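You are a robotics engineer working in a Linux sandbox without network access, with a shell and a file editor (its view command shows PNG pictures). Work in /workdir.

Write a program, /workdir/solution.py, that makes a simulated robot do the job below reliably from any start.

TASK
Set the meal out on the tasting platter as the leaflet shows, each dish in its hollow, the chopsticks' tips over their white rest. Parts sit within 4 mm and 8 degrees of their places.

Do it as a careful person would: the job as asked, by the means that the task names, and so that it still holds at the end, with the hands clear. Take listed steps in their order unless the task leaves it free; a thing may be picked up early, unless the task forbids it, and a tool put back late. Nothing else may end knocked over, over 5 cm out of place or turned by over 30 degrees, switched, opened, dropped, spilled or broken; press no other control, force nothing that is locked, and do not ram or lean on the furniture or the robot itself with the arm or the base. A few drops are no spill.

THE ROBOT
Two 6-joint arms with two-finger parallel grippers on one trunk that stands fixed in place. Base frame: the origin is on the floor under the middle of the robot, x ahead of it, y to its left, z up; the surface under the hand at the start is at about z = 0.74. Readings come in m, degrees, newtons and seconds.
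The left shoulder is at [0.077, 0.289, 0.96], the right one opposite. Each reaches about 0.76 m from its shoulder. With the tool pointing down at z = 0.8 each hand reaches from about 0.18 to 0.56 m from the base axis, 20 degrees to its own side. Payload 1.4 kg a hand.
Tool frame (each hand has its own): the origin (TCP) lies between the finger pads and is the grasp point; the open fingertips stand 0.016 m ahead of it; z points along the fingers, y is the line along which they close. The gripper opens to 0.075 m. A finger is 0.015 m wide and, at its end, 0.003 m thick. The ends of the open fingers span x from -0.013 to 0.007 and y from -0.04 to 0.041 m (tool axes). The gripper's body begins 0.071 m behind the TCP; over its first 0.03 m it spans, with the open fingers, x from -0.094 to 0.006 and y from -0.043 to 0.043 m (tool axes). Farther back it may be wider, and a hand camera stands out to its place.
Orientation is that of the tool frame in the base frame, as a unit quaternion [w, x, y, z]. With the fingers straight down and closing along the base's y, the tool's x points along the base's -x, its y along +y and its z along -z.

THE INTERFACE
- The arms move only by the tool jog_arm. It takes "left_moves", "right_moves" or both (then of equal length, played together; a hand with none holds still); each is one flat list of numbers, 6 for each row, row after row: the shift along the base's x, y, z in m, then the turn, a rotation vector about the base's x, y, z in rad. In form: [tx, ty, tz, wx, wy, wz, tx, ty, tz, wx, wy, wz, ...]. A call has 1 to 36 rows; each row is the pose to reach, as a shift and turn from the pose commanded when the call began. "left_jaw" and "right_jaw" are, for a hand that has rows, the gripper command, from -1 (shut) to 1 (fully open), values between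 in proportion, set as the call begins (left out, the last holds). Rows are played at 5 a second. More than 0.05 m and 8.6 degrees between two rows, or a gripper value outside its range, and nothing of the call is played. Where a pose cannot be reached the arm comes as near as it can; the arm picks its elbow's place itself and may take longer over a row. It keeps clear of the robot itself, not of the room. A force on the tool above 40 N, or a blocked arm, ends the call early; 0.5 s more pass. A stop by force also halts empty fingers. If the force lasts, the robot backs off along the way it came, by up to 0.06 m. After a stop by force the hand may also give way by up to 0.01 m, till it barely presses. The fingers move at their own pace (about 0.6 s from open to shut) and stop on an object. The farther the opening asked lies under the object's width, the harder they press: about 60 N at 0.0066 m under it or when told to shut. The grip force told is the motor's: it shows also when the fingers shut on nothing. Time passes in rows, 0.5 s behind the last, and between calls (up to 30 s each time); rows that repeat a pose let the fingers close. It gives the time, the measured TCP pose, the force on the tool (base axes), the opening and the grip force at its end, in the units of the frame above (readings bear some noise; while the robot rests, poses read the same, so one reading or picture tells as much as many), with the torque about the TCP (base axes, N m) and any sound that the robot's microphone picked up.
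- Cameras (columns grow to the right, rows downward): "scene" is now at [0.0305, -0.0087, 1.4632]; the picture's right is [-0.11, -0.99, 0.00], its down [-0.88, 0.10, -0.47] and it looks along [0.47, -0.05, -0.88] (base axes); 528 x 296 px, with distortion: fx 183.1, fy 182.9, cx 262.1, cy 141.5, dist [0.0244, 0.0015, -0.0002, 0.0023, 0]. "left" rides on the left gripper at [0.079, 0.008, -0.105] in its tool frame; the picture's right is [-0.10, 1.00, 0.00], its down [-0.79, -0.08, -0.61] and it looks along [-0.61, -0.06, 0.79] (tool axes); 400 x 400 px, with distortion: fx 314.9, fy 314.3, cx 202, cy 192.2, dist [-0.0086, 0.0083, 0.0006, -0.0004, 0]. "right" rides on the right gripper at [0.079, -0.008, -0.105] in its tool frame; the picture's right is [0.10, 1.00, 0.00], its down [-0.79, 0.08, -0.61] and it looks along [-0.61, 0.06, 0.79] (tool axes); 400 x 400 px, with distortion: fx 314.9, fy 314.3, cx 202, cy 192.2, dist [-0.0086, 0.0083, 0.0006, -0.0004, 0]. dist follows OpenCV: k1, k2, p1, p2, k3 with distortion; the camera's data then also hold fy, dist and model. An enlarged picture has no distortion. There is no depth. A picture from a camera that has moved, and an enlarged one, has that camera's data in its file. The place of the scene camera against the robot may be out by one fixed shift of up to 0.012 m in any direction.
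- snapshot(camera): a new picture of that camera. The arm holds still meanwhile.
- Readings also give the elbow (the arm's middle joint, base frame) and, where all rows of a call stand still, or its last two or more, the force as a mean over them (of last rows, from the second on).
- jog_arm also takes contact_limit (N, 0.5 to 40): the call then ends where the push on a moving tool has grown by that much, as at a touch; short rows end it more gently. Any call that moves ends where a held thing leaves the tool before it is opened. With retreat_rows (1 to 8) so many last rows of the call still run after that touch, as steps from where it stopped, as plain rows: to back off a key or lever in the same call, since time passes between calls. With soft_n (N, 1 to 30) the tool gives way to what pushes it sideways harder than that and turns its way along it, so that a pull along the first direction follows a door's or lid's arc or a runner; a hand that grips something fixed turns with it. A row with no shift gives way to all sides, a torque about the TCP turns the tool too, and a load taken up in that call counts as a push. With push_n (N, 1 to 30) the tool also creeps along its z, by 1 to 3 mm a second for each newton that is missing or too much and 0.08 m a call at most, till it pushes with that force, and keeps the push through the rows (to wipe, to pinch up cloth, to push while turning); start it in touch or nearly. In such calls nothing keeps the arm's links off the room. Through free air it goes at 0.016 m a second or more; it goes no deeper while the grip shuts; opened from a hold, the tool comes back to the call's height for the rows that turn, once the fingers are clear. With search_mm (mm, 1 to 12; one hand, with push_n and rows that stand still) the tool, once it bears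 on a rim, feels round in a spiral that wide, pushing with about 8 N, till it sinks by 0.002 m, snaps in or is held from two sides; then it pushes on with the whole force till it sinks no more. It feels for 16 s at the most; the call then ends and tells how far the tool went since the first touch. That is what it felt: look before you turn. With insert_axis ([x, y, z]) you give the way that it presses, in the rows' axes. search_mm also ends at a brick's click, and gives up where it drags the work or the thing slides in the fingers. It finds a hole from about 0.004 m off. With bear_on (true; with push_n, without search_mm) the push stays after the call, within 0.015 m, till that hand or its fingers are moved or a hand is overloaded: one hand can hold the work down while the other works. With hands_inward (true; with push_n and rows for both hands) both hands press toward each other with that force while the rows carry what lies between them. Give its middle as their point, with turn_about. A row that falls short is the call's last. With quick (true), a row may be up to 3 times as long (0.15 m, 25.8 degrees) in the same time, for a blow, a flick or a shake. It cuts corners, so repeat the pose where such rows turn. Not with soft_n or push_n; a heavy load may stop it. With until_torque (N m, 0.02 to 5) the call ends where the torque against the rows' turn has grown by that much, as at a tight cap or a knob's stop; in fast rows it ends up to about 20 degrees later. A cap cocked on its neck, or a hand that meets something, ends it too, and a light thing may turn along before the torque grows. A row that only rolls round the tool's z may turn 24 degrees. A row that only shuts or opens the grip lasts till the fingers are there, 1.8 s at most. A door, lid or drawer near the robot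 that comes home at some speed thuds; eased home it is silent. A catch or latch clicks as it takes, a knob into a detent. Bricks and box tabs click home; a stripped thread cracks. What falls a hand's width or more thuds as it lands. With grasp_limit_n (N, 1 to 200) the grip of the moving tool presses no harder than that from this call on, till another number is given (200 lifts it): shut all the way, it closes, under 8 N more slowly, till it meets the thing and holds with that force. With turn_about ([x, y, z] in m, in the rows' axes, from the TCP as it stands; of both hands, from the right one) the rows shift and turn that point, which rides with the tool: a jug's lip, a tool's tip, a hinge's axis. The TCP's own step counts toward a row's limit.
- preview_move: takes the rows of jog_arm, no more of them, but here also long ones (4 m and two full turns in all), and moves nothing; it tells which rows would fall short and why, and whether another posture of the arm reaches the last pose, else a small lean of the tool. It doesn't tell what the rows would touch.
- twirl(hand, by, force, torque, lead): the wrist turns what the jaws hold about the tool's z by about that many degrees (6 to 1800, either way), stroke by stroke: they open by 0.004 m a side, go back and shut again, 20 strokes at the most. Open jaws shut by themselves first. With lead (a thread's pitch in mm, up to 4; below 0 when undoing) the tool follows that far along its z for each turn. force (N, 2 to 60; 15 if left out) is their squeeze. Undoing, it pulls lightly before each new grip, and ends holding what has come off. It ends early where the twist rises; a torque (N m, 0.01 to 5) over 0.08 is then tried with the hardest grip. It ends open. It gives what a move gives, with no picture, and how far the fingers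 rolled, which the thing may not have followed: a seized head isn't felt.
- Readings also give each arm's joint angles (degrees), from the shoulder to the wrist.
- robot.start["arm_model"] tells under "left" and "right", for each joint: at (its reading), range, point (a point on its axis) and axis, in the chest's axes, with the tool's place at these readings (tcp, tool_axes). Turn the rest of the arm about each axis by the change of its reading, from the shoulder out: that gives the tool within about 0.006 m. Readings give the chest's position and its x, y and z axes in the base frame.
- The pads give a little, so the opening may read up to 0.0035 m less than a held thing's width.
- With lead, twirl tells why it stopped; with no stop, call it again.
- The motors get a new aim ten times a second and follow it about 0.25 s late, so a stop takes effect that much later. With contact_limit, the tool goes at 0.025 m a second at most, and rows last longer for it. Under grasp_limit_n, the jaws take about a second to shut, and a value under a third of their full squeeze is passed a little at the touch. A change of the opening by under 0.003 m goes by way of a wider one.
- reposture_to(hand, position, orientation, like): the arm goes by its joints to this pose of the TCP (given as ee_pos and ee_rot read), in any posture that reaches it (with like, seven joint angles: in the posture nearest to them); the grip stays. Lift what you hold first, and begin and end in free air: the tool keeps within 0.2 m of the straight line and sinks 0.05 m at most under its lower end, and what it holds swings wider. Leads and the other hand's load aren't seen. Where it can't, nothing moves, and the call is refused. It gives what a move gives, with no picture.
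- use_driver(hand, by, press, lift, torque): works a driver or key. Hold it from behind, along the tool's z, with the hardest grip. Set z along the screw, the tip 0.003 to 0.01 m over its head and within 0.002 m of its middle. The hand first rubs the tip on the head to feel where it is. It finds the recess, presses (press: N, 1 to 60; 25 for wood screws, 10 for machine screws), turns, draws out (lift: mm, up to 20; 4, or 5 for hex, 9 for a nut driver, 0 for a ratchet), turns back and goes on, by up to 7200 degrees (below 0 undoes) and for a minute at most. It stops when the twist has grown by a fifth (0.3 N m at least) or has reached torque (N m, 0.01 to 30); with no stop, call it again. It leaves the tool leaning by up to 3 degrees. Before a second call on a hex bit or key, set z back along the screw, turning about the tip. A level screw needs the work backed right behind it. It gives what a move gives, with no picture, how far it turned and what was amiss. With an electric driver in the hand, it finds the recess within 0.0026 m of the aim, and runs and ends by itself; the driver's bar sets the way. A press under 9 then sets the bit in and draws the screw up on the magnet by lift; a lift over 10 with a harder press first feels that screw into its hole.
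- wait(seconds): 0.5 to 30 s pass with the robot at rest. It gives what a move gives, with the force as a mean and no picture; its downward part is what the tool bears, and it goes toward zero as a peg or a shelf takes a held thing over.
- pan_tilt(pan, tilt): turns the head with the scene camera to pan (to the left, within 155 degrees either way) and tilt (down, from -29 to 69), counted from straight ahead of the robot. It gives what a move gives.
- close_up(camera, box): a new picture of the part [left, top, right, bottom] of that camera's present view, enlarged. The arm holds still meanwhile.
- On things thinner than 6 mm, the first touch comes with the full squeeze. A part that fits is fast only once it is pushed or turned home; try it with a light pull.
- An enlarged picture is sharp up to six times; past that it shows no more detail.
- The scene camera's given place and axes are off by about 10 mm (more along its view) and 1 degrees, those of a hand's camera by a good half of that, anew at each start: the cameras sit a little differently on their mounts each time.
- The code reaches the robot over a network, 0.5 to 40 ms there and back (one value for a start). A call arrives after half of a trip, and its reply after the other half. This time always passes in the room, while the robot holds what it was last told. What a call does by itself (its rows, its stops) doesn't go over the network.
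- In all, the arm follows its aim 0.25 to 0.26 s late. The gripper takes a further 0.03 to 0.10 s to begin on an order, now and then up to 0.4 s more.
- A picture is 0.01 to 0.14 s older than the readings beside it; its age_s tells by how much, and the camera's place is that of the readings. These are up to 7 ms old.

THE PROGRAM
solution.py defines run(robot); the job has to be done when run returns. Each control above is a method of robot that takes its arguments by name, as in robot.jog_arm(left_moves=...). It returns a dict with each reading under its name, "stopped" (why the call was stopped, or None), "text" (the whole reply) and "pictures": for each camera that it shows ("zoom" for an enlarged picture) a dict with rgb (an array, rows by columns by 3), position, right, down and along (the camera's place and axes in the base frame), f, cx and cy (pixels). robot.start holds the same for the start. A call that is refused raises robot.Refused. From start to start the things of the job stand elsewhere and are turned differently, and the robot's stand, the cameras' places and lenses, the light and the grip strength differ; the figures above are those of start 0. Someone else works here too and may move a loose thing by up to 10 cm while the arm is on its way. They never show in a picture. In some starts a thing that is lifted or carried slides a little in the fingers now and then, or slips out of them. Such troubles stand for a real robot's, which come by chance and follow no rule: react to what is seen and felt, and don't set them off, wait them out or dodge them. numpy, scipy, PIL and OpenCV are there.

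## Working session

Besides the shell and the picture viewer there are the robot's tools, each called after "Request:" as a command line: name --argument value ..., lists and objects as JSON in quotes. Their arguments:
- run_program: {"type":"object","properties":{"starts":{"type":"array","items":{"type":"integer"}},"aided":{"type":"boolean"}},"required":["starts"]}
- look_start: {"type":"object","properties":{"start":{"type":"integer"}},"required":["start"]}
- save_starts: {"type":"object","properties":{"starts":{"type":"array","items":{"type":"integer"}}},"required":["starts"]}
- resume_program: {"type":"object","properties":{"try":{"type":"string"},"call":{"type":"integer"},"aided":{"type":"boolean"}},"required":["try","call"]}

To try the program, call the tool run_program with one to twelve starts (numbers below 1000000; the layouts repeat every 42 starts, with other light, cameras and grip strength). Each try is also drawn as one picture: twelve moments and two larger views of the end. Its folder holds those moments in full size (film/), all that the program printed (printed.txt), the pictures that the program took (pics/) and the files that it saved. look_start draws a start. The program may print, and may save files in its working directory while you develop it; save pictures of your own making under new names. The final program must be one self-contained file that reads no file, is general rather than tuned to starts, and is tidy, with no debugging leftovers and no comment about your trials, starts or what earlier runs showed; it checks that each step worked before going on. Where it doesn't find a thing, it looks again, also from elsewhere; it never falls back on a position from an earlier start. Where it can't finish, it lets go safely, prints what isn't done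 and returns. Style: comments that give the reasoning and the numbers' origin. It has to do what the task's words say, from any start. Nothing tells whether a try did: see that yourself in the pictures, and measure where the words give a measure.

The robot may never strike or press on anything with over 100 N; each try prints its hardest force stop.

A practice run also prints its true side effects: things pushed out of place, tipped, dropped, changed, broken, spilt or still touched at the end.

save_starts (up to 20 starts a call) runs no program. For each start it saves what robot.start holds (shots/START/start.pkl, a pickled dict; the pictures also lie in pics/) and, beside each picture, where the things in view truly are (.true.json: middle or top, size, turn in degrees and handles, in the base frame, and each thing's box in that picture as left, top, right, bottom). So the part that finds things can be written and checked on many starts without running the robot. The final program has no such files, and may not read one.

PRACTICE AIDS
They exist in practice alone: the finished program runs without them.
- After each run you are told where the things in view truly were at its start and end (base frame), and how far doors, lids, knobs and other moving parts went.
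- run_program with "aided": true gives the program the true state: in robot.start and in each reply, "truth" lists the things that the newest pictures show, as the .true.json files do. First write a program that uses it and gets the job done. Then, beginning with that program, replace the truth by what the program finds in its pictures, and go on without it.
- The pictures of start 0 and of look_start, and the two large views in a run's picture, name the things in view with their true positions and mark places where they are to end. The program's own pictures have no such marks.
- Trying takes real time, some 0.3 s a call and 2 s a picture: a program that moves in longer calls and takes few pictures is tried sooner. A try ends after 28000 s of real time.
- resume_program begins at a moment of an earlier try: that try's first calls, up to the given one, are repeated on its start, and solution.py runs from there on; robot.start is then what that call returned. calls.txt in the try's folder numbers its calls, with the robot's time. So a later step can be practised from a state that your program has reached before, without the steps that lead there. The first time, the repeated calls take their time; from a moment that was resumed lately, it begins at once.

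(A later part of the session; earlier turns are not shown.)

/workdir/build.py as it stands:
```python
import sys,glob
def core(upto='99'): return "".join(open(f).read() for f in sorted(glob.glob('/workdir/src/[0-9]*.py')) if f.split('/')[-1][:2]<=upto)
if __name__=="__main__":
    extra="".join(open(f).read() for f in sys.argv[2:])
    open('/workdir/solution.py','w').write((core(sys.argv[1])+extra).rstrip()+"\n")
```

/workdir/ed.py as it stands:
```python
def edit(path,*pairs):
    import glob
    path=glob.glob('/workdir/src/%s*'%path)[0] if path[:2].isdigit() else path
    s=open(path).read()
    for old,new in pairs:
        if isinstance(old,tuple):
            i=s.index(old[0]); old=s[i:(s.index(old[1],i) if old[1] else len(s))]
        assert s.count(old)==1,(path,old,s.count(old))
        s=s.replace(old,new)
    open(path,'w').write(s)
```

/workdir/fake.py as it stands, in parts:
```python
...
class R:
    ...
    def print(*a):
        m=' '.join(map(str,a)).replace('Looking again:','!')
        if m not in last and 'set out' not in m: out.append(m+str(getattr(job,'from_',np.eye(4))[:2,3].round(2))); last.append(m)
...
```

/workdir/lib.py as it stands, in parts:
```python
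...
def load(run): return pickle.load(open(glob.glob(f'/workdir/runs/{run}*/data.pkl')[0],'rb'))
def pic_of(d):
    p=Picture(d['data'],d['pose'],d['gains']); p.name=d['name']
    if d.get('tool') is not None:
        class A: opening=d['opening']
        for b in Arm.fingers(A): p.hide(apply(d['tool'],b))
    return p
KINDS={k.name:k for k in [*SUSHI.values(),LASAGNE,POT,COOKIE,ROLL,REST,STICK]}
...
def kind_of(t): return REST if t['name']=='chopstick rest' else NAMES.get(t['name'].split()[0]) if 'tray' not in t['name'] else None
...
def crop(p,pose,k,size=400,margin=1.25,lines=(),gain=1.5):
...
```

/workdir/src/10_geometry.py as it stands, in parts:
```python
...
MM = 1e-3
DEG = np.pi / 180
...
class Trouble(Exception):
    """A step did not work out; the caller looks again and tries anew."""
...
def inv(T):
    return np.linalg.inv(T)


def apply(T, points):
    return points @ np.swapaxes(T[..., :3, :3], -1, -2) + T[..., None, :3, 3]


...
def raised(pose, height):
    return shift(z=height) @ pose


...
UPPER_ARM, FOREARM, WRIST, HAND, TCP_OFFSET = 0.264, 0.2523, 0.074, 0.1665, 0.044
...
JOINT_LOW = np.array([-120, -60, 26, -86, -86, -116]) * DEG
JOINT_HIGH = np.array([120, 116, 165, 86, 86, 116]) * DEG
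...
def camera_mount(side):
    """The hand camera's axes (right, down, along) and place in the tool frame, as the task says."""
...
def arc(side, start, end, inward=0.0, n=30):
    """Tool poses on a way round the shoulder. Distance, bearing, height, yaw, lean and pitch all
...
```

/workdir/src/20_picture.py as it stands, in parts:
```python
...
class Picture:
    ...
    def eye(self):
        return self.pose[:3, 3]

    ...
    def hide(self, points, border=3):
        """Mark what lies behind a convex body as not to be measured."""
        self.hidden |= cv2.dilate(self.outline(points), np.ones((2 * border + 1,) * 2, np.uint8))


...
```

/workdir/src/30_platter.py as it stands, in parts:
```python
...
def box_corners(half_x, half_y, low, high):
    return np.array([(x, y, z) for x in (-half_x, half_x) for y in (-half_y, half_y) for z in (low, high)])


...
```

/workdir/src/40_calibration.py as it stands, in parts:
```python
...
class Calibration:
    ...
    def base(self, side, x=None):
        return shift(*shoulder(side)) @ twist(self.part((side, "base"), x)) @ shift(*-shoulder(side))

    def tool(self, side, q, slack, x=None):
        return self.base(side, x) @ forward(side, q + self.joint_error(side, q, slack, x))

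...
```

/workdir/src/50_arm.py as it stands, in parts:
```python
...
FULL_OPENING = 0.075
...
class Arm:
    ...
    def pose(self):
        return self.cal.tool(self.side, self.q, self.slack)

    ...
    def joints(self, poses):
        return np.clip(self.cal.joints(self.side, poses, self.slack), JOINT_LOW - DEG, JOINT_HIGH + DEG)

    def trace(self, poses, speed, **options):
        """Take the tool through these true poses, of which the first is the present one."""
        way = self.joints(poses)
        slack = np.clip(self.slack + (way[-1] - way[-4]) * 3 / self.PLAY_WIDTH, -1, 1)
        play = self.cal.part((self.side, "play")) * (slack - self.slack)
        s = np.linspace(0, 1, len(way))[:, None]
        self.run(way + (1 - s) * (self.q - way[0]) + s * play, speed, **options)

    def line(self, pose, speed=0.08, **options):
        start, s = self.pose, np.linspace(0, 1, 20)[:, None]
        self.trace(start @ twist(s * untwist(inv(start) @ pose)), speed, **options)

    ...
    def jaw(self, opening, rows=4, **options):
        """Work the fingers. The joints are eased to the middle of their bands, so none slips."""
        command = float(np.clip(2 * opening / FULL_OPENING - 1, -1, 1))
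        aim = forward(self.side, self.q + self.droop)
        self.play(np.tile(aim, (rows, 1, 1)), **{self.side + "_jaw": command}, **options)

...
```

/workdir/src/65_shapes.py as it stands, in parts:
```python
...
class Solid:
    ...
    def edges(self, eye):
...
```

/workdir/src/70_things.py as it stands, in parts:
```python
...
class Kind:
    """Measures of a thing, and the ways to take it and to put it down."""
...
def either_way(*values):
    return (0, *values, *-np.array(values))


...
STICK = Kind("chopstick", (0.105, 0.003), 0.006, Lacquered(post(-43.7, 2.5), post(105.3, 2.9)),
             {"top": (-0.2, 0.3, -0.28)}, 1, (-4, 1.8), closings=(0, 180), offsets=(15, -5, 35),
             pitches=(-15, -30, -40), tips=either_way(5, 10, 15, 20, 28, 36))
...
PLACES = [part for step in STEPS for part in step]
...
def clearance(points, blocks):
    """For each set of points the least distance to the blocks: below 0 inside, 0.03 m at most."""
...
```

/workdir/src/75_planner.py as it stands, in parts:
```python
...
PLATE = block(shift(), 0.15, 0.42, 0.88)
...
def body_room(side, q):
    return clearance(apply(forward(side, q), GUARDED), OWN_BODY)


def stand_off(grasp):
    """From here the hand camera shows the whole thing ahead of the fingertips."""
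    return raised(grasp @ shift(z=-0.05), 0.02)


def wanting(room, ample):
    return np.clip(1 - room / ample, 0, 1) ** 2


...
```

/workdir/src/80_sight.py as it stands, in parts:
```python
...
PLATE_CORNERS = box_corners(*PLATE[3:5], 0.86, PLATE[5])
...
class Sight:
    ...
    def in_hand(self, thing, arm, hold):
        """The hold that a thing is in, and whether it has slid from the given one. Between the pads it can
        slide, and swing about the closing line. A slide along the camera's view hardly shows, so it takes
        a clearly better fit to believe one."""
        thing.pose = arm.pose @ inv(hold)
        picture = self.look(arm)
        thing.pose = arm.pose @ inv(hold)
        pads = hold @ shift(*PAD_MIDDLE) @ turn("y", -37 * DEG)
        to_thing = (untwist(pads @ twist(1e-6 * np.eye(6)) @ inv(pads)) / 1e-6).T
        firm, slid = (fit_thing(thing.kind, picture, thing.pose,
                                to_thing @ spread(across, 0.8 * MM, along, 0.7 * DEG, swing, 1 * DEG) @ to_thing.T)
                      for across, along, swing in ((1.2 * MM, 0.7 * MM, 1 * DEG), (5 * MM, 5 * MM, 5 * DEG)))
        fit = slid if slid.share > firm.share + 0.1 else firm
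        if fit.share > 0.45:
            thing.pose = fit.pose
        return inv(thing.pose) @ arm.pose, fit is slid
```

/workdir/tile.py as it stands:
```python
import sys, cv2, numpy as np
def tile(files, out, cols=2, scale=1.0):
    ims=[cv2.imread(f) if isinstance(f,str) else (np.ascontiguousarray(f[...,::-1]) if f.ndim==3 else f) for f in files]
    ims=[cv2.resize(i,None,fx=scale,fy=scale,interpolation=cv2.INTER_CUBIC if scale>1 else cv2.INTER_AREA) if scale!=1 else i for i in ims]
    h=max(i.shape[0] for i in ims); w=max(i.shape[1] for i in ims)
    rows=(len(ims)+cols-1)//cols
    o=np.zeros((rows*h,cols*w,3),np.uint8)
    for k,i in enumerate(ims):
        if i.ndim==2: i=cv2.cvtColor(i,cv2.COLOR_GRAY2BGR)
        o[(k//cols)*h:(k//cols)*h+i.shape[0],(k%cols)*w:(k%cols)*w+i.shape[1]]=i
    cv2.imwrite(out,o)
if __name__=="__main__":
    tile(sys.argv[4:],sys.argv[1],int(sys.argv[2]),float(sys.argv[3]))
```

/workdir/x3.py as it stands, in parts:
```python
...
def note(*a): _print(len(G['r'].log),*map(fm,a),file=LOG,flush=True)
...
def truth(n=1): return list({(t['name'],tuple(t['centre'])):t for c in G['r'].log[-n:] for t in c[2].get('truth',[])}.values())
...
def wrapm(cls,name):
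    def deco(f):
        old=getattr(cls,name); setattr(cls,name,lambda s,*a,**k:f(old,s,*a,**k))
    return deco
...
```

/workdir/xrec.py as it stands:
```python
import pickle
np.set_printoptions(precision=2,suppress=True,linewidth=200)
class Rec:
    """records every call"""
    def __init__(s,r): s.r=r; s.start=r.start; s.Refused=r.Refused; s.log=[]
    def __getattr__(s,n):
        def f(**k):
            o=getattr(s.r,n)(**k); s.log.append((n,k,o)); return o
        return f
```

View /workdir/my/a.png

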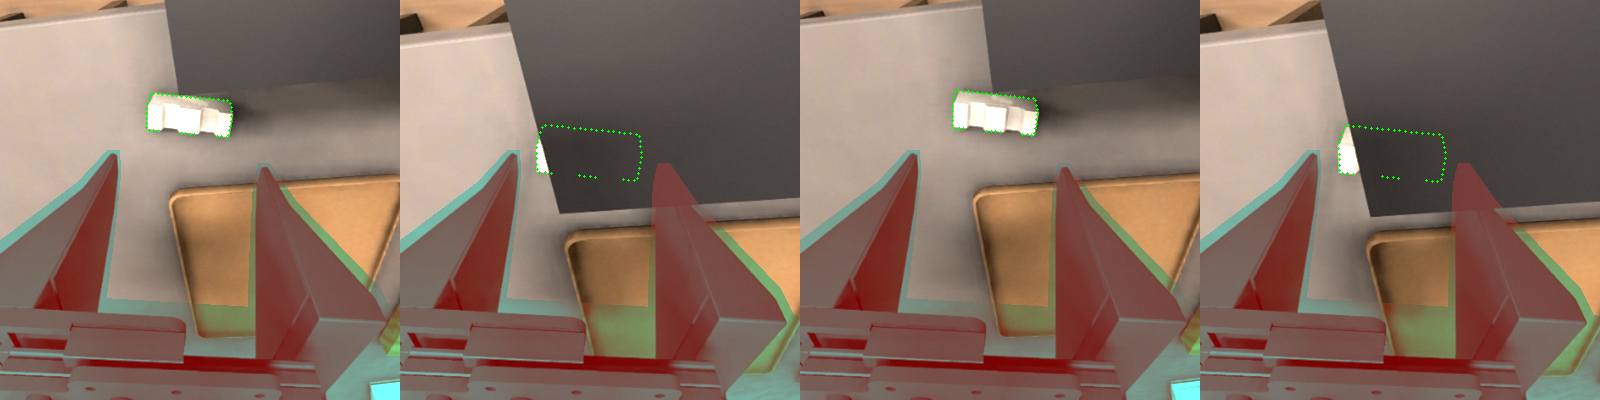

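```bash
cd /workdir; cat > t.py <<'EOF'
from ed import edit
edit('10',
('''def inverse(side, T):
    """Joint angles for a tool pose; out of reach, the elbow comes out straight."""''','''def inverse(side, T, least_bend=0.0):
    """Joint angles for a tool pose. Out of reach, the arm points that way with the elbow's least bend."""'''),
("/ (2 * UPPER_ARM * FOREARM), -1, 1))","/ (2 * UPPER_ARM * FOREARM), -1, np.cos(least_bend)))"))
edit('40',("    def joints(self, side, pose, slack=0.0):","    def joints(self, side, pose, slack=0.0, least_bend=0.0):"),
("inv(self.base(side)) @ pose)","inv(self.base(side)) @ pose, least_bend)"))
edit('50',(("    def joints(self, poses):","    def trace("),'''    def joints(self, poses):
        """The readings that come nearest to these true poses."""
        q = self.cal.joints(self.side, poses, self.slack, 9 * DEG)
        return np.clip(q, JOINT_LOW - np.array([1, 1, 8, 1, 1, 1]) * DEG, JOINT_HIGH + DEG)

    def reached(self, poses):
        return self.cal.tool(self.side, self.joints(poses), self.slack)

'''))
edit('90',
("start, end = (raised(T, max(z - T[2, 3], 0)) for T in (here, pose))","start, end = (arm.reached(raised(T, max(z - T[2, 3], 0))) for T in (here, pose))"),
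("""                q = arm.joints(arc(arm.side, start, end, inward))
                own = body_room(arm.side, q)
""","""                way = arc(arm.side, start, end, inward)
                own = body_room(arm.side, arm.joints(way))
"""),
("apply(self.cal.tool(arm.side, q, arm.slack), points)","apply(arm.reached(way), points)"))
edit('75',
("""            eye = stand_off(poses) @ camera_mount(side)
            view = clearance(np.linspace(eye[:, :3, 3], poses[:, :3, 3], 12, axis=1), [PLATE])
""","""            eye = raised(poses, 0.015) @ camera_mount(side)
            view = clearance(np.linspace(eye[:, :3, 3], poses[:, :3, 3], 24, axis=1), [PLATE])
"""),
("+ 2 * wanting(view, 0.025) +","+ 4 * wanting(view, 0.015) +"))
edit('80',
("PLATE_CORNERS = box_corners(*PLATE[3:5], 0.86, PLATE[5])","PLATE_POINTS = np.array([*product(np.linspace(0, PLATE[3], 11), np.linspace(-1, 1, 43) * PLATE[4], (0.86, PLATE[5]))])"),
("panorama.hide(PLATE_CORNERS)","panorama.hide(PLATE_POINTS)"),("picture.hide(PLATE_CORNERS)","picture.hide(PLATE_POINTS)"))
edit('70',
("tip_heights, closings=(0,), offsets=(0,),\n                 pitches","tip_heights, grips=((0, 0, 0),),\n                 pitches"),
(("        # Holds: the tool's pose","        self.rise ="),'''        # Holds: the tool's pose on the thing, with the fingertips so many mm over its underside. A grip
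        # is the way that the camera looks (degrees), the place along the thing (mm), and a cost.
        forms = product(grips, (0, 10, 20, 28, 35, 40, 44, 48, 51, *pitches), leans, tip_heights)
        yaw, offset, cost, pitch, lean, tip_height = (np.array([np.hstack(form) for form in forms]) * (DEG, MM, 1, DEG, DEG, MM)).T
'''),
("""        self.hold_costs = ((pitch / (42 * DEG)) ** 2 + (lean / (10 * DEG)) ** 2
                           + np.abs(offset - offset[0]) / 0.1 + (tip_height - tip_height[0]) / (2 * MM))
""","""        self.hold_costs = cost + (pitch / (42 * DEG)) ** 2 + (lean / (10 * DEG)) ** 2 + (tip_height - tip_height[0]) / (2 * MM)
"""),
("offsets=either_way(16), pitches","grips=((0, 0, 0), (0, 16, 0.2), (0, -16, 0.2)), pitches"),
("closings=(90, 0), pitches","grips=((90, 0, 0), (0, 0, 0)), pitches"),
("STICK = Kind(","# Its place along its length shows best where an end of the red lies within 60 mm on the camera's side.\nSTICK = Kind("),
("closings=(0, 180), offsets=(15, -5, 35),\n","\n             grips=((0, 10, 0), (180, 47, 0.1), (0, -12, 0.3), (0, 35, 0.8), (180, 15, 0.8), (180, -10, 1)),\n"),
("(-4, 1.8), \n","(-4, 1.8),\n"))
edit('65',("    FEWEST = 5\n","    FEWEST = 9\n"))
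EOF
python3 t.py; cat ev_pano.py; export OMP_NUM_THREADS=1; (timeout 500 python3 fake.py 'range(0,10)' & timeout 500 python3 fake.py 'range(10,20)'; wait) 2>&1 | sed 's/Not done.*//' | cut -c1-260
```

```text
from lib import *
import time,collections
class FakeEyes:
    def __init__(s,platter,g): s.gains={'scene':g}; s.cal=Calibration(); s.cal.put_platter(platter,1e-3)
def evaluate(d,close=None,label=''):
    p=pic_of(d); ey=FakeEyes(d['platter'],d['gains']); w=World(ey.cal); s=Sight(ey,w); opts=[]
    ref=s.refine; cand=s.candidates; col={}
    def candidates(k,p):
        o=cand(k,p); col.update({id(P):m for m,P in o}); keep.append(o); return o
    s.candidates=candidates; keep=[]
    def refine(k,pose,a):
        r=ref(k,pose,a); opts.append((k,(*r,col[id(pose)]))); return r
    s.refine=refine; t0=time.time(); s.read_table(p,pic_of(close) if close else p); dt=time.time()-t0
    out=[]; E=[]; used=set()
    for t in d['truth']:
        k=kind_of(t)
        if not k: continue
        c=[x for x in w.things if x.kind is k]; x=min(c,key=lambda x:np.linalg.norm(x.middle-t['centre'])) if c else None
        e=(x.middle-t['centre'])*1e3 if x else np.full(3,99.); ey_=0 if k.round or not x else wrap(yaw_of(x.pose)-t['yaw']*DEG,2*np.pi/len(k.turns))/DEG
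        if np.linalg.norm(e)>9 or abs(e[2])>2.6 or abs(ey_)>5: out.append(f"{k.name} at {t['centre']} tilt {t['tilt']}: e {e.round(0)} {ey_:.0f} "+' '.join('%.2f/%.2f'%(r[0],r[2]) for kk,r in opts if kk is k))
        else: E.append((k.name,*[(r[0],r[2]) for kk,r in opts if r[1] is x.pose][0],*e,ey_))
    false=[(k.name,r[0],r[2]) for k,r in opts if not any(r[1] is x.pose for x in w.things) and not any(np.linalg.norm((r[1]@k.middle)[:3]-x.middle)<0.012 for x in w.things if x.kind is k)]
    if out: print(label,'%.1fs'%dt,'; '.join(out))
    return s,p,E,false
if __name__=='__main__':
    EE=[]; F=[]
    for f in sorted(glob.glob(sys.argv[1]+'/data.pkl')):
        P=[d for d in pickle.load(open(f,'rb')) if d['tag']=='pano']
        for i in sorted({0,1%len(P),len(P)//2,len(P)-1}):
            s,p,E,false=evaluate(P[i],label=f.split('/')[1]+' %d'%i); EE+=E; F+=false
    for k in KINDS:
        a=np.array([e[1:] for e in EE if e[0]==k]); fs=['%.2f/%.2f'%x[1:] for x in sorted([x for x in F if x[0]==k and x[1]>0.5],key=lambda x:-x[2])]
        if len(a): print('%-15s'%k,len(a),'share',np.percentile(a[:,0],[0,10,50]),'col',np.percentile(a[:,1],[0,10,50]),'mean',a[:,2:].mean(0).round(1),'sd',a[:,2:].std(0).round(1),'false',*fs[:3])
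10 29s 
0 32s only 12; 
11 37s only 11; lasagn@[ 0.44 -0.41] 2.8r(22,p0,l0)(74,p-0,l0)RELAY; nori s@[0.68 0.32] 4.1l(-53,p48,l0)(-1,p48,l-0); 
1 41s 
12 50s only 12; lasagn@[ 0.44 -0.24] 3.0r(-11,p10,l0)(7,p10,l-0)RELAY; summer@[ 0.58 -0.16] 4.1r(74,p10,l-6)(7,p10,l-6)RELAY; 
2 62s lasagn@[ 0.48 -0.36] 3.8r(9,p-0,l-0)(-3,p-0,l-0)RELAY; summer@[ 0.51 -0.25] 5.3r(-28,p35,l-11)(65,p35,l-15)
13 42s lasagn@[ 0.44 -0.39] 3.9r(31,p0,l0)(5,p-0,l0)RELAY; summer@[ 0.51 -0.46] 4.6r(-58,p-15,l11)(-114,p-15,l15)
3 31s lasagn@[ 0.36 -0.45] 3.6r(36,p0,l0)(-108,p-0,l0)RELAY
14 31s lasagn@[ 0.37 -0.4 ] 3.3r(22,p10,l-0)(1,p10,l0)RELAY
4 34s ! the nori sushi is out of reach[0.72 0.1 ]; 
15 35s nori s@[0.53 0.25] 2.6l(37,p0,l0)(-6,p-0,l0)RELAY
5 27s only 11; lasagn@[ 0.27 -0.4 ] 3.3r(-5,p0,l-0)(21,p-0,l-0)RELAY; 
16 31s only 12; chopst@[0.2  0.04] 4.9l(-27,p10,l-28)(-42,p10,l-0); 
6 35s only 12; cookie@[ 0.65 -0.29] 5.4r(60,p48,l-0)(-3,p48,l0); 
17 41s summer@[ 0.72 -0.32] 6.9r(44,p44,l-6)(70,p44,l-6)
7 36s only 12; cucumb@[0.74 0.23] 4.1l(-6,p51,l0)(-5,p51,l-0)RELAY; 
18 32s only 11; lasagn@[ 0.44 -0.45] 2.9r(-37,p0,l-0)(5,p-0,l-0)RELAY; chopst@[0.21 0.11] 4.3l(-57,p20,l-28)(-55,p20,l-0); 
8 33s chopst@[0.2  0.12] 6.0r(34,p20,l28)(57,p20,l0)
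19 34s only 12; sesame@[0.22 0.32] 6.3l(-31,p0,l-0)(-30,p-0,l-0); 
9 33s only 12; summer@[ 0.68 -0.33] 13.6r(-28,p28,l11)(59,p28,l7); cucumb@[0.66 0.26] 3.3l(-1,p28,l0)(-9,p28,l-0)RELAY; 
```

```bash
cd /workdir; cat > st.py <<'EOF'
"""scene-camera errors on the platter and true placing errors, in the platter's frame"""
from lib import *
import collections
R=collections.defaultdict(list); F=collections.defaultdict(list)
for f in sorted(sum((glob.glob(f'runs/{a}*/data.pkl') for a in sys.argv[1:]),[])):
    d=[x for x in pickle.load(open(f,'rb')) if x['tag']=='close'][-1]
    pl=[t for t in d['truth'] if 'platter' in t['name']]
    if not pl: continue
    P=d['platter'].copy(); S=np.r_[P[:2,3]-pl[0]['centre'][:2],0]; sg=np.sign(P[0,1]*-1)
    for n,T in d['things']:
        k=KINDS[n]; mid=(T@k.middle)[:3]; c=[t for t in d['truth'] if kind_of(t) is k]
        if not c: continue
        t=min(c,key=lambda t:np.linalg.norm(t['centre']-mid)); tr=t['centre']+S
        g=min(((P@p@k.middle)[:3] for kk,p in PLACES if kk is k),key=lambda g:np.linalg.norm(g-tr))
        if np.linalg.norm(g-tr)<0.01: R[n].append((mid-tr)*1e3); F[n].append(((tr-g)@P[:3,:3])*1e3)
for n in R: a,b=np.array(R[n]),np.array(F[n]); print('%-15s'%n,len(a),'seen-true (base)',a.mean(0).round(1),a.std(0).round(1)[:2],'true-goal (platter)',b.mean(0).round(1),b.std(0).round(1)[:2])
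EOF
OMP_NUM_THREADS=1 python3 st.py 019
```

```text
lasagne         8 seen-true (base) [ 0.4 -0.3 -0. ] [0.7 0.7] true-goal (platter) [-0.5 -0.3  0. ] [0.9 0.9]
cookie          8 seen-true (base) [-0.3  0.6 -0. ] [0.7 0.4] true-goal (platter) [0.3 0.3 0. ] [1.1 1.1]
summer roll     8 seen-true (base) [-1.2  0.  -0. ] [1.9 0.5] true-goal (platter) [0.2 0.1 0. ] [0.7 0.9]
nori sushi      16 seen-true (base) [-0.1 -0.2  0.5] [0.7 0.9] true-goal (platter) [-0.5 -0.3 -0.5] [0.7 1. ]
cucumber sushi  16 seen-true (base) [ 0.  -0.3  0.5] [0.8 0.7] true-goal (platter) [-0.3 -0.5 -0.5] [0.8 1.2]
sesame sushi    16 seen-true (base) [0.1 0.1 0.5] [0.6 0.5] true-goal (platter) [-0.2 -0.2 -0.5] [0.8 0.8]
sauce pot       7 seen-true (base) [-0.7 -0.3  0.5] [0.5 0.7] true-goal (platter) [-0.6 -0.2 -0.5] [0.8 0.7]
chopstick       16 seen-true (base) [-0.7  0.7 -0.1] [0.7 0.6] true-goal (platter) [-0.9 -0.4  0. ] [0.8 0.7]
white rest      8 seen-true (base) [ 0.6 -0.3 -0. ] [0.4 0.6] true-goal (platter) [-0.5 -0.7  0. ] [1.  0.4]
```

```bash
cd /workdir; for d in runs/019*; do awk -v d=$d '/ --- /{n=$3" "$4} /SLID/{print substr(d,10), n, prev; print "       ", $0} {prev=$0}' $d/log.txt | cut -c1-120; done; grep -h -i -E "slip|lost|dropp" runs/01[0-7]*/log.txt runs/01[0-7]*/printed.txt 2>/dev/null | cut -c1-150 | head -20
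```

```text
start10 summer roll 148  loc 0.80 [-0.8 1.0 0.7]
        153  held 0.60 0.76 d [-1.6 -0.0 3.9] e [1.2 2.9 -3.8] 1 SLID
start10 summer roll 153  held 0.60 0.76 d [-1.6 -0.0 3.9] e [1.2 2.9 -3.8] 1 SLID
        157  held 0.59 0.72 d [-0.0 -0.2 3.3] e [0.1 0.5 -3.1] 4 SLID
start10 nori sushi 235  loc 0.82 [2.1 -1.0 -0.8]
        240  held 0.79 0.95 d [-1.9 -0.6 2.8] e [4.3 -0.4 -4.4] 0 SLID
start10 nori sushi 267  held 0.96 0.96 d [-0.7 -0.2 -0.6] e [3.3 -0.9 -3.1] 0 
        271  held 0.89 1.00 d [-0.8 -0.2 -1.6] e [1.2 -1.0 -0.4] 1 SLID
start15 summer roll 183  held 0.67 0.75 d [-0.5 -0.3 -0.1] e [-0.3 -0.7 0.4] 2 
        186  held 0.75 0.87 d [-1.8 -0.1 3.4] e [-0.8 -1.1 -3.5] 3 SLID
start15 summer roll 211  held 0.65 0.70 d [0.2 -0.4 0.0] e [-1.1 -1.3 -0.3] 2 
        214  held 0.57 0.70 d [-1.0 -0.2 3.2] e [0.0 -1.8 -3.2] 2 SLID
start15 summer roll 240  held 0.71 0.69 d [-0.4 -0.3 -0.4] e [-0.1 0.0 0.1] 1 
        243  held 0.69 0.83 d [-1.9 -0.2 2.9] e [-0.1 -2.0 -2.7] 1 SLID
start15 summer roll 488  held 0.67 0.76 d [0.4 -0.2 -0.1] e [-0.5 -0.3 0.7] 1 
        490  held 0.73 0.85 d [-0.1 -0.3 2.2] e [-0.9 -1.7 -2.2] 2 SLID
start15 summer roll 508  loc 0.90 [-0.9 -1.1 0.5]
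        513  held 0.67 0.77 d [-1.4 -0.4 4.3] e [-0.9 -1.9 -4.7] 1 SLID
start15 summer roll 541  held 0.75 0.77 d [0.5 -0.2 0.2] e [-0.2 -0.8 0.5] 1 
        543  held 0.72 0.85 d [-1.2 -0.1 4.2] e [0.1 -1.9 -3.7] 3 SLID
start2 summer roll 216  loc 0.71 [0.2 -1.6 0.5]
        221  held 0.44 0.60 d [-1.1 0.2 3.5] e [2.7 -0.6 -0.3] 6 SLID
start2 summer roll 221  held 0.44 0.60 d [-1.1 0.2 3.5] e [2.7 -0.6 -0.3] 6 SLID
        223  held 0.57 0.68 d [0.4 -0.7 -1.7] e [2.4 -0.2 1.3] 4 SLID
start3 summer roll 198  loc 0.79 [-0.8 -0.9 1.2]
        203  held 0.66 0.78 d [-1.4 -0.0 2.0] e [-0.4 1.7 -1.0] 1 SLID
start3 cucumber sushi 329  loc 0.84 [-0.2 -0.1 1.3]
        335  held 0.74 0.87 d [-0.7 0.3 2.7] e [-0.3 -0.5 -1.4] 0 SLID
start4 cucumber sushi 308  held 0.95 1.00 d [-0.8 -0.0 -0.1] e [0.9 -1.4 -0.4] 1 
        312  held 0.84 0.94 d [-3.3 -0.1 5.3] e [1.9 -1.5 -4.8] 1 SLID
start4 sesame sushi 385  loc 0.68 [1.8 0.3 0.1]
        390  held 0.78 0.91 d [0.7 0.1 -2.0] e [-0.5 -0.4 0.4] 0 SLID
start5 summer roll 181  loc 0.55 [-0.5 -0.3 0.4]
        186  held 0.49 0.61 d [0.8 -0.1 -3.8] e [-4.1 -2.5 1.6] 2 SLID
start5 summer roll 198  held 0.52 0.58 d [-0.4 -0.4 -0.1] e [0.2 -4.8 4.3] 1 
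        203  held 0.44 0.62 d [-0.9 -0.0 4.7] e [-0.3 -0.5 1.0] 2 SLID
start6 summer roll 134  held 0.67 0.73 d [0.1 0.2 -0.2] e [3.1 1.4 -0.3] 0 
        137  held 0.67 0.85 d [-0.7 0.4 2.7] e [0.7 1.6 -2.6] 2 SLID
start6 summer roll 158  loc 0.83 [0.4 0.2 1.1]
        163  held 0.64 0.75 d [-0.4 0.5 3.3] e [0.9 1.7 -2.6] 1 SLID
start6 summer roll 219  loc 0.83 [1.0 0.1 0.8]
        225  held 0.62 0.80 d [-1.7 0.3 3.2] e [0.5 1.5 -2.3] 1 SLID
start6 summer roll 256  held 0.71 0.78 d [0.2 -0.2 0.4] e [1.3 0.1 0.2] 1 
        260  held 0.65 0.76 d [-1.0 0.4 3.6] e [1.0 2.0 -3.3] 1 SLID
start7 lasagne [35.2 98  held 0.81 0.85 d [-0.3 0.4 -1.0] e [3.4 1.7 -1.4] 0 
        102  held 0.72 0.88 d [-5.1 -0.7 3.5] e [7.1 -0.2 -1.3] 0 SLID
start7 lasagne [56.7 121  loc 0.81 [1.9 0.3 -2.2]
        129  held 0.74 0.85 d [-2.1 0.2 0.4] e [3.4 0.5 -2.5] 6 SLID
start7 cucumber sushi 352  loc 0.97 [-2.4 2.1 -0.6]
        357  held 0.55 0.98 d [-2.1 -0.2 3.0] e [0.5 1.1 -1.3] 0 SLID
start7 cucumber sushi 357  held 0.55 0.98 d [-2.1 -0.2 3.0] e [0.5 1.1 -1.3] 0 SLID
        361  held 0.69 0.84 d [0.9 0.2 -0.3] e [-1.9 2.1 -1.4] 1 SLID
```

```bash
cd /workdir; cat > t.py <<'EOF'
from lib import *
ims=[]
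for st,c in ((10,240),(10,271),(4,312),(7,102),(7,129),(3,335),(4,390),(7,361)):
    D=load(f'019_start{st}'); d=[x for x in D if x['call']==c and x['tag']=='held'][0]; p=pic_of(d); k=KINDS[d['kind']]
    P=min([P for n,P in d['things'] if n==k.name],key=lambda P:np.linalg.norm(P[:3,3]-d['guess'][:3,3]))
    e=lambda P:apply(P,k.shape.edges(apply(inv(P),p.eye[None])[0])[0])
    ims.append(crop(p,P,k,440,1.1,[(e(d['guess']),(0,255,0)),(e(P),(255,0,255))]))
tile(ims,'my/a.png',4)
EOF
OMP_NUM_THREADS=1 python3 t.py
```

```text
(no output)
```

View /workdir/my/a.png

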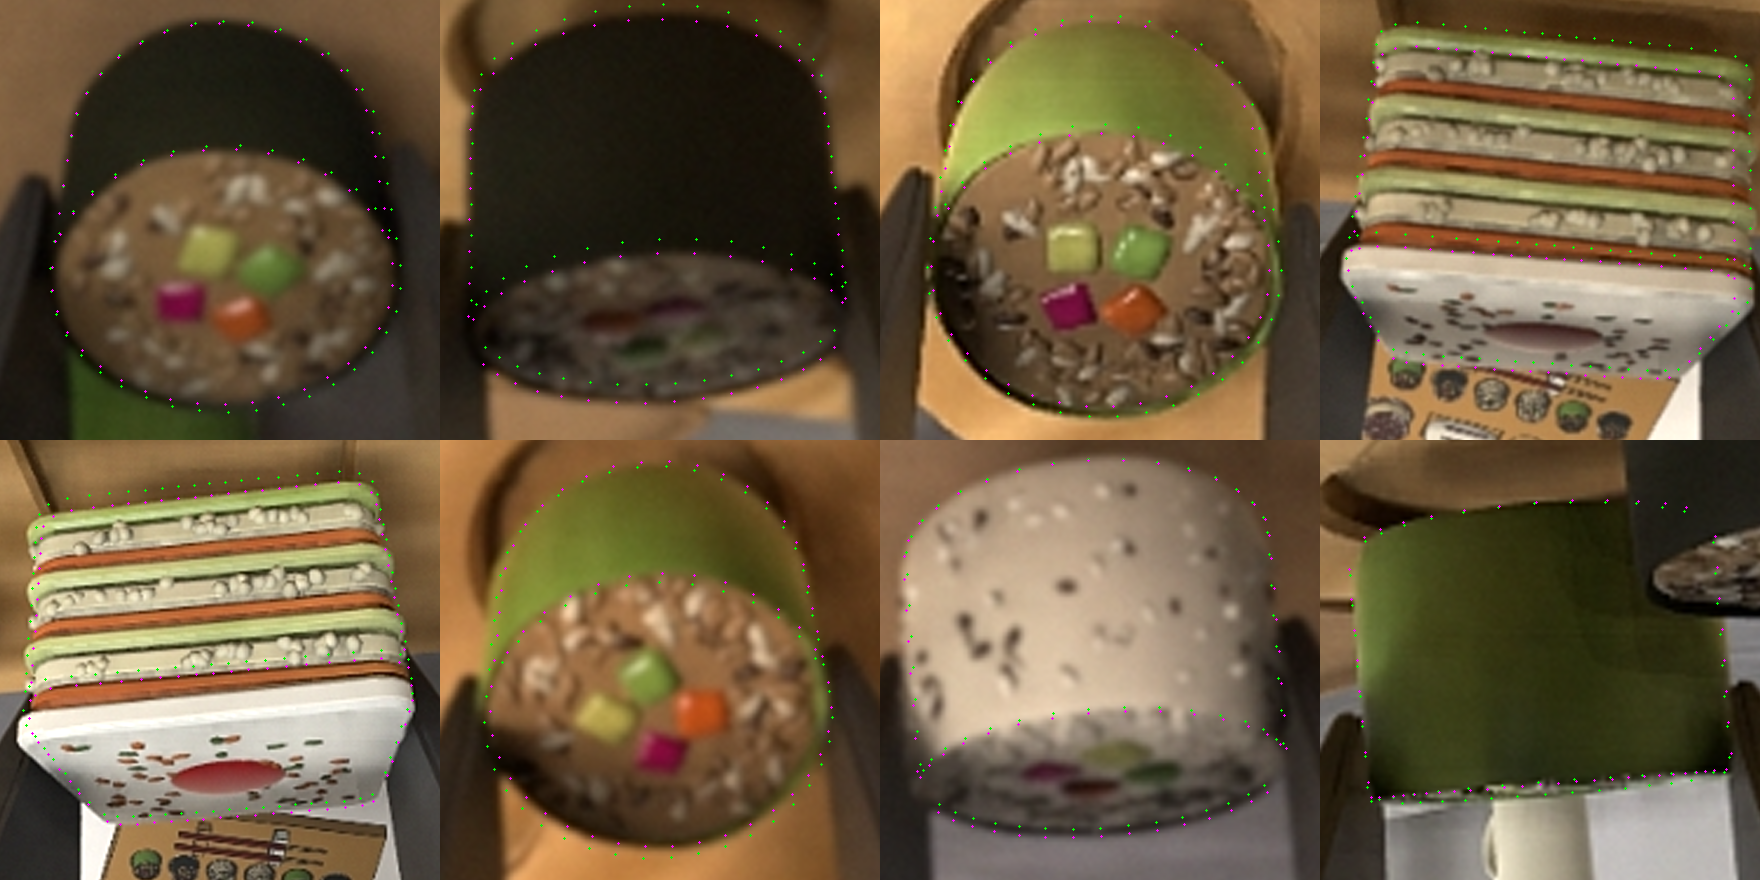

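```bash
cd /workdir; cat > t.py <<'EOF'
from ed import edit
edit('80',("        fit = slid if slid.share > firm.share + 0.1 else firm\n","""        aside = np.linalg.norm((firm.pose - thing.pose) @ thing.kind.middle) > 2.5 * MM
        fit = slid if slid.share > firm.share + (0.03 if aside else 0.18) else firm
"""),("""A slide along the camera's view hardly shows, so it takes
        a clearly better fit to believe one.""","""A slide along the camera's view hardly shows, so without
        one across it, it takes a far better fit to believe in it."""))
edit('65',("    FEWEST = 9\n","    FEWEST = 12\n"))
EOF
python3 t.py; cat > t.py <<'EOF'
from lib import *
# true offset of the held thing from the tool, picture by picture
for f in sorted(glob.glob('runs/01[3-9]*/data.pkl')):
    try: D=pickle.load(open(f,'rb'))
    except Exception: continue
    last=None; out=[]; n=0
    for d in D:
        if d['tag']!='held': last=None; continue
        k=KINDS[d['kind']]; c=[t for t in d['truth'] if kind_of(t) is k]
        if not c: out.append(f"{d['call']} {k.name[:5]} unseen"); continue
        t=min(c,key=lambda t:np.linalg.norm(t['centre']-d['tool'][:3,3])); o=apply(inv(d['tool']),np.array([t['centre']]))[0]*1e3
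        n+=last is None
        if last is not None and np.linalg.norm((o-last)[[0,2]])>5.5 or last is None and np.linalg.norm(o)>60: out.append(f"{d['call']} {k.name[:5]} {(o-(last if last is not None else 0)).round(0)} t{t['tilt']}")
        last=o
    print(f[5:-9],n,'; '.join(out)[:300])
EOF
OMP_NUM_THREADS=1 python3 t.py
```

```text
013_start0 13 
013_start15 26 
013_start3 12 
013_start4 13 
013_start5 3 
013_start6 23 62 sauce [5. 2. 1.] t1
013_start7 14 
013_start8 11 
018_start0 15 
018_start1 15 129 lasag [-7. -7.  5.] t1; 188 summe [ 7. -4. -3.] t3; 417 white [8. 8. 2.] t2
018_start8 13 
018_start9 14 
019_start10 15 
019_start15 20 
019_start2 19 
019_start3 17 
019_start4 18 
019_start5 15 74 sauce [6. 2. 2.] t1
019_start6 19 73 sauce [ 7. 13. -2.] t0; 106 lasag [ 9.  7. -5.] t1; 287 nori  [ -9. -11.  -1.] t1; 419 cucum [-11. -21.   6.] t1; 446 sesam [-19.  -3.   0.] t0; 476 sesam [-9. -4.  1.] t1; 533 white [-14.  24.  -6.] t2; 573 white [-13.   3.  -0.] t0
019_start7 16 
```

```bash
cd /workdir; ls runs | tr '\n' ' '; grep -l -i "left the tool\|leaves the tool\|has left\|slid" -r runs/*/*.txt | head -20; grep -h -i "left the tool\|leaves the tool\|has left\|slid \|stopped" -r runs/*/*.txt | cut -c1-200 | head -20; head -c 1500 runs/013_start3/log.txt
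```

```text
002_start1 003_start0 004_start1 004_start2 004_start3 004_start9 005_start0 005_start3 006_start0 006_start3 007_start1 008_start1 009_start1 010_start1 011_start13 011_start2 011_start4 011_start9 012_start4 013_start0 013_start15 013_start3 013_start4 013_start5 013_start6 013_start7 013_start8 014_start5 015_start0 015_start17 015_start2 015_start9 016_start0 016_start17 016_start9 017_start1 017_start3 018_start0 018_start1 018_start8 018_start9 019_start10 019_start15 019_start2 019_start3 019_start4 019_start5 019_start6 019_start7 runs/011_start9/log.txt
runs/013_start3/log.txt
runs/013_start6/log.txt
runs/019_start10/log.txt
runs/019_start15/log.txt
runs/019_start2/log.txt
runs/019_start3/log.txt
runs/019_start4/log.txt
runs/019_start5/log.txt
runs/019_start6/log.txt
runs/019_start7/log.txt
2.953427314758301 dict_keys(['stopped', 'text', 't', 'left_ee_pos', 'left_ee_rot', 'left_force', 'left_torque', 'left_opening', 'left_grip_force', 'left_joint angles', 'left_elbow', 'right_ee_pos', 'r
2.3138833045959473 dict_keys(['stopped', 'text', 't', 'left_ee_pos', 'left_ee_rot', 'left_force', 'left_torque', 'left_opening', 'left_grip_force', 'left_joint angles', 'left_elbow', 'right_ee_pos', '
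2.4418118000030518 dict_keys(['stopped', 'text', 't', 'left_ee_pos', 'left_ee_rot', 'left_force', 'left_torque', 'left_opening', 'left_grip_force', 'left_joint angles', 'left_elbow', 'right_ee_pos', '
2.636441946029663 dict_keys(['stopped', 'text', 't', 'left_ee_pos', 'left_ee_rot', 'left_force', 'left_torque', 'left_opening', 'left_grip_force', 'left_joint angles', 'left_elbow', 'right_ee_pos', 'r
    raise Trouble(f"the {self.side} arm was stopped: {stopped}")
<run_path>.Trouble: the left arm was stopped: stopped in row 14 (left hand): the arm was blocked; the commanded pose is now the measured one
    raise Trouble(f"the {self.side} arm was stopped: {stopped}")
<run_path>.Trouble: the left arm was stopped: stopped in row 14 (left hand): the arm was blocked; the commanded pose is now the measured one
TROUBLE the right arm was stopped: stopped in row 10 (right hand): the held thing left the tool; the commanded pose is now the measured one
the left arm was stopped: stopped in row 13 (left hand): the arm was blocked; the commanded pose is now the measured one
TROUBLE the right arm was stopped: stopped in row 1 (right hand): the held thing left the tool; the commanded pose is now the measured one
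    stopped = stopped or self.send(part, **options)
CALL 155 stopped in row 1 (right hand): the held thing left the tool; the commanded pose is now the measured one
    stopped = stopped or self.send(part, **options)
TROUBLE the left arm was stopped: stopped in row 6 (left hand): the held thing left the tool; the commanded pose is now the measured one
CALL 316 stopped in row 6 (left hand): the held thing left the tool; the commanded pose is now the measured one
    stopped = stopped or self.send(part, **options)
right -0.23 0 0 ['stopped', 'text', 'right hand would fall short', 'truth', 'pictures'] right hand would fall short: row 15, 16, 17 (row 15: the arm would meet the robot's body; short by 0.004 m and 0
right -0.23 20 0 ['stopped', 'text', 'right hand would fall short', 'truth', 'pictures'] right hand would fall short: row 15, 16, 17 (row 15: the arm would meet the robot's body; short by 0.005 m and 
left 0.04 -96 0 ['stopped', 'text', 'left hand would fall short', 'truth', 'pictures'] left hand would fall short: row 11, 12, 13, 14, 15, 16, 17 (row 11: the arm would meet the robot's body; short by
leaflet [ 0.68 -0.1 ] 2.0 edge 0.642 [] 20
tilted []
calibrated left 9 7
calibrated right 9 7
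--- sauce pot 2.057 right
at grasp [ 0.16  0.9  -0.64]
grip 0.054 15.8
over [-2.27 -1.11  4.59]
over [ 1.3   0.71 10.69]
down [-0.01  0.09 -0.69]
put [ 0.1   0.56 -1.  ] 0.0
--- lasagne 3.416 right
at grasp [-1.08  0.25 -0.8 ]
grip 0.054 12.0
relay inf 0.834 [ 0.4  -0.15  0.76]
over [-1.16  0.38  6.22]
down [-1.59  0.16  2.15]
down again [-1.47  0.25  1.84]
put [ 269.15 -151.43    5.  ] 33.044
--- lasagne 0.791 left
at grasp [ 0.12  0.98 -0.03]
grip 0.054 10.8
over [-2.34  2.43  4.94]
over [ 1.76 -1.3   8.77]
over [ 0.51 -0.39  7.26]
down [ 0.46 -0.26  0.42]
put [0.85 0.8  0.  ] 0.082
--- cookie 0.494 right
at grasp [-0.7   0.45  0.14]
grip 0.057 14.9
   truth-guess [ 0.33 -0.63 -4.19] yaw -0.073 tilt 1
over [0.26 0.46 8.82]
down [-0.91 -0.87  0.39]
put [ 1.16 -1.06  0.  ] 0.0
--- summer roll 2.065 right
at grasp [-2.09 -0.57 -0.31]
grip 0.042 8.3
   truth-guess [ -1.21   0.06 -20.69] yaw -0.858 tilt 0
TROUBLE the right arm was stopped: stopped in row 1 (right hand): the held thing left the tool; the commanded pose is now the measured one
leaflet [ 0.68 -0.1 ] 2.0 edge 0.642 [] 18
tilted []
--- summer roll 2.074 right
at grasp [-0.59 -1.08 -0.09]
grip 0.042 15.2
over [-0.76 -0.99  5.59]
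down [0.48 0.82 0.1 ]
put [-1.48  0.87  0.  ] 0.058
--- nori sushi 0.038 left
at grasp [-2.09 -1.05 -3.36]
at grasp [ 0.25  0.11 -2.58]
at grasp [1.11 0.43 1.59]
grip 0.037 11.7
over [-1.58  0.04  7.0
```

```bash
cd /workdir; for d in runs/011_start9 runs/013_start3 runs/013_start6; do echo == $d; grep -B5 -A6 "TROUBLE.*left the tool" $d/log.txt | cut -c1-130; done; grep -h "truth-guess" runs/013*/log.txt | wc -l; grep -h "^grip" runs/013*/log.txt | wc -l
```

```text
== runs/011_start9
down [-0.76 -0.1   1.14]
put [-0.11  0.9   0.  ] 0.587
--- cookie 2.685 right
at grasp [ 0.48 -0.47 -0.81]
grip 0.056 12.6
TROUBLE the right arm was stopped: stopped in row 10 (right hand): the held thing left the tool; the commanded pose is now the mea
   truth-guess [ 8. 88.  0.] yaw -1.0 tilt 0
--- summer roll 4.019 right
at grasp [ 0.66 -0.22  0.04]
grip 0.043 9.3
TROUBLE the right hand has no free way
   truth-guess [-3.  0.  0.] yaw 0.0 tilt 0
== runs/013_start3
put [ 1.16 -1.06  0.  ] 0.0
--- summer roll 2.065 right
at grasp [-2.09 -0.57 -0.31]
grip 0.042 8.3
   truth-guess [ -1.21   0.06 -20.69] yaw -0.858 tilt 0
TROUBLE the right arm was stopped: stopped in row 1 (right hand): the held thing left the tool; the commanded pose is now the meas
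leaflet [ 0.68 -0.1 ] 2.0 edge 0.642 [] 18
tilted []
--- summer roll 2.074 right
at grasp [-0.59 -1.08 -0.09]
grip 0.042 15.2
over [-0.76 -0.99  5.59]
== runs/013_start6
leaflet [ 0.63 -0.02] 14.0 edge 0.59 [] 30
tilted []
--- nori sushi 1.354 left
at grasp [-0.47 -0.23 -1.53]
grip 0.037 7.8
TROUBLE the left arm was stopped: stopped in row 6 (left hand): the held thing left the tool; the commanded pose is now the measur
leaflet [ 0.63 -0.02] 14.0 edge 0.59 [] 30
tilted []
--- nori sushi 1.354 left
at grasp [-1.78 -1.1  -2.55]
at grasp [-1.23 -1.08 -2.33]
at grasp [ 1.85 -0.45  4.91]
149
116
```

```bash
cd /workdir; cat > xinj.py <<'EOF'
# practice only: let go in mid-carry now and then, to try the recovery
RNG=np.random.default_rng()
@wrapm(Job,'travel')
def _(old,s,arm,pose,thing=None):
    G['drop']=thing is not None and G.get('drops',0)<3 and RNG.random()<(0.35 if thing.kind is STICK else 0.13)
    G['dropped']=thing
    try: old(s,arm,pose,thing)
    finally: G['drop']=False
@wrapm(Arm,'follow')
def _(old,s,path,**k):
    if not G.get('drop') or len(path)<9: return old(s,path,**k)
    G['drop']=False; G['drops']=G.get('drops',0)+1; n=RNG.integers(2,len(path)-2); old(s,path[:n],**k)
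    t=G['dropped']; note('!! INJECT',t.kind.name,(s.pose@inv(G['j'].hold))[:3,3]*100)
    old(s,path[n:n+3],**{s.side+'_jaw':float(min(2*(s.opening+0.006)/FULL_OPENING-1,1))}); s.line(raised(s.pose,0.03)); s.jaw(0)
    raise Trouble('injected slip')
@wrapm(Sight,'read_table')
def _(old,s,pano,close):
    T=truth(8); old(s,pano,close)
    if G.get('drops',0)>G.get('told',0):
        G['told']=G['drops']; k=G['dropped'].kind; note('!! LANDED',*[str((t['centre'],t['tilt'])) for t in T if kind_of(t) is k])
EOF
python3 build.py 90 xrec.py x3.py xinj.py; python3 -c "import solution"
```

```text
(no output)
```

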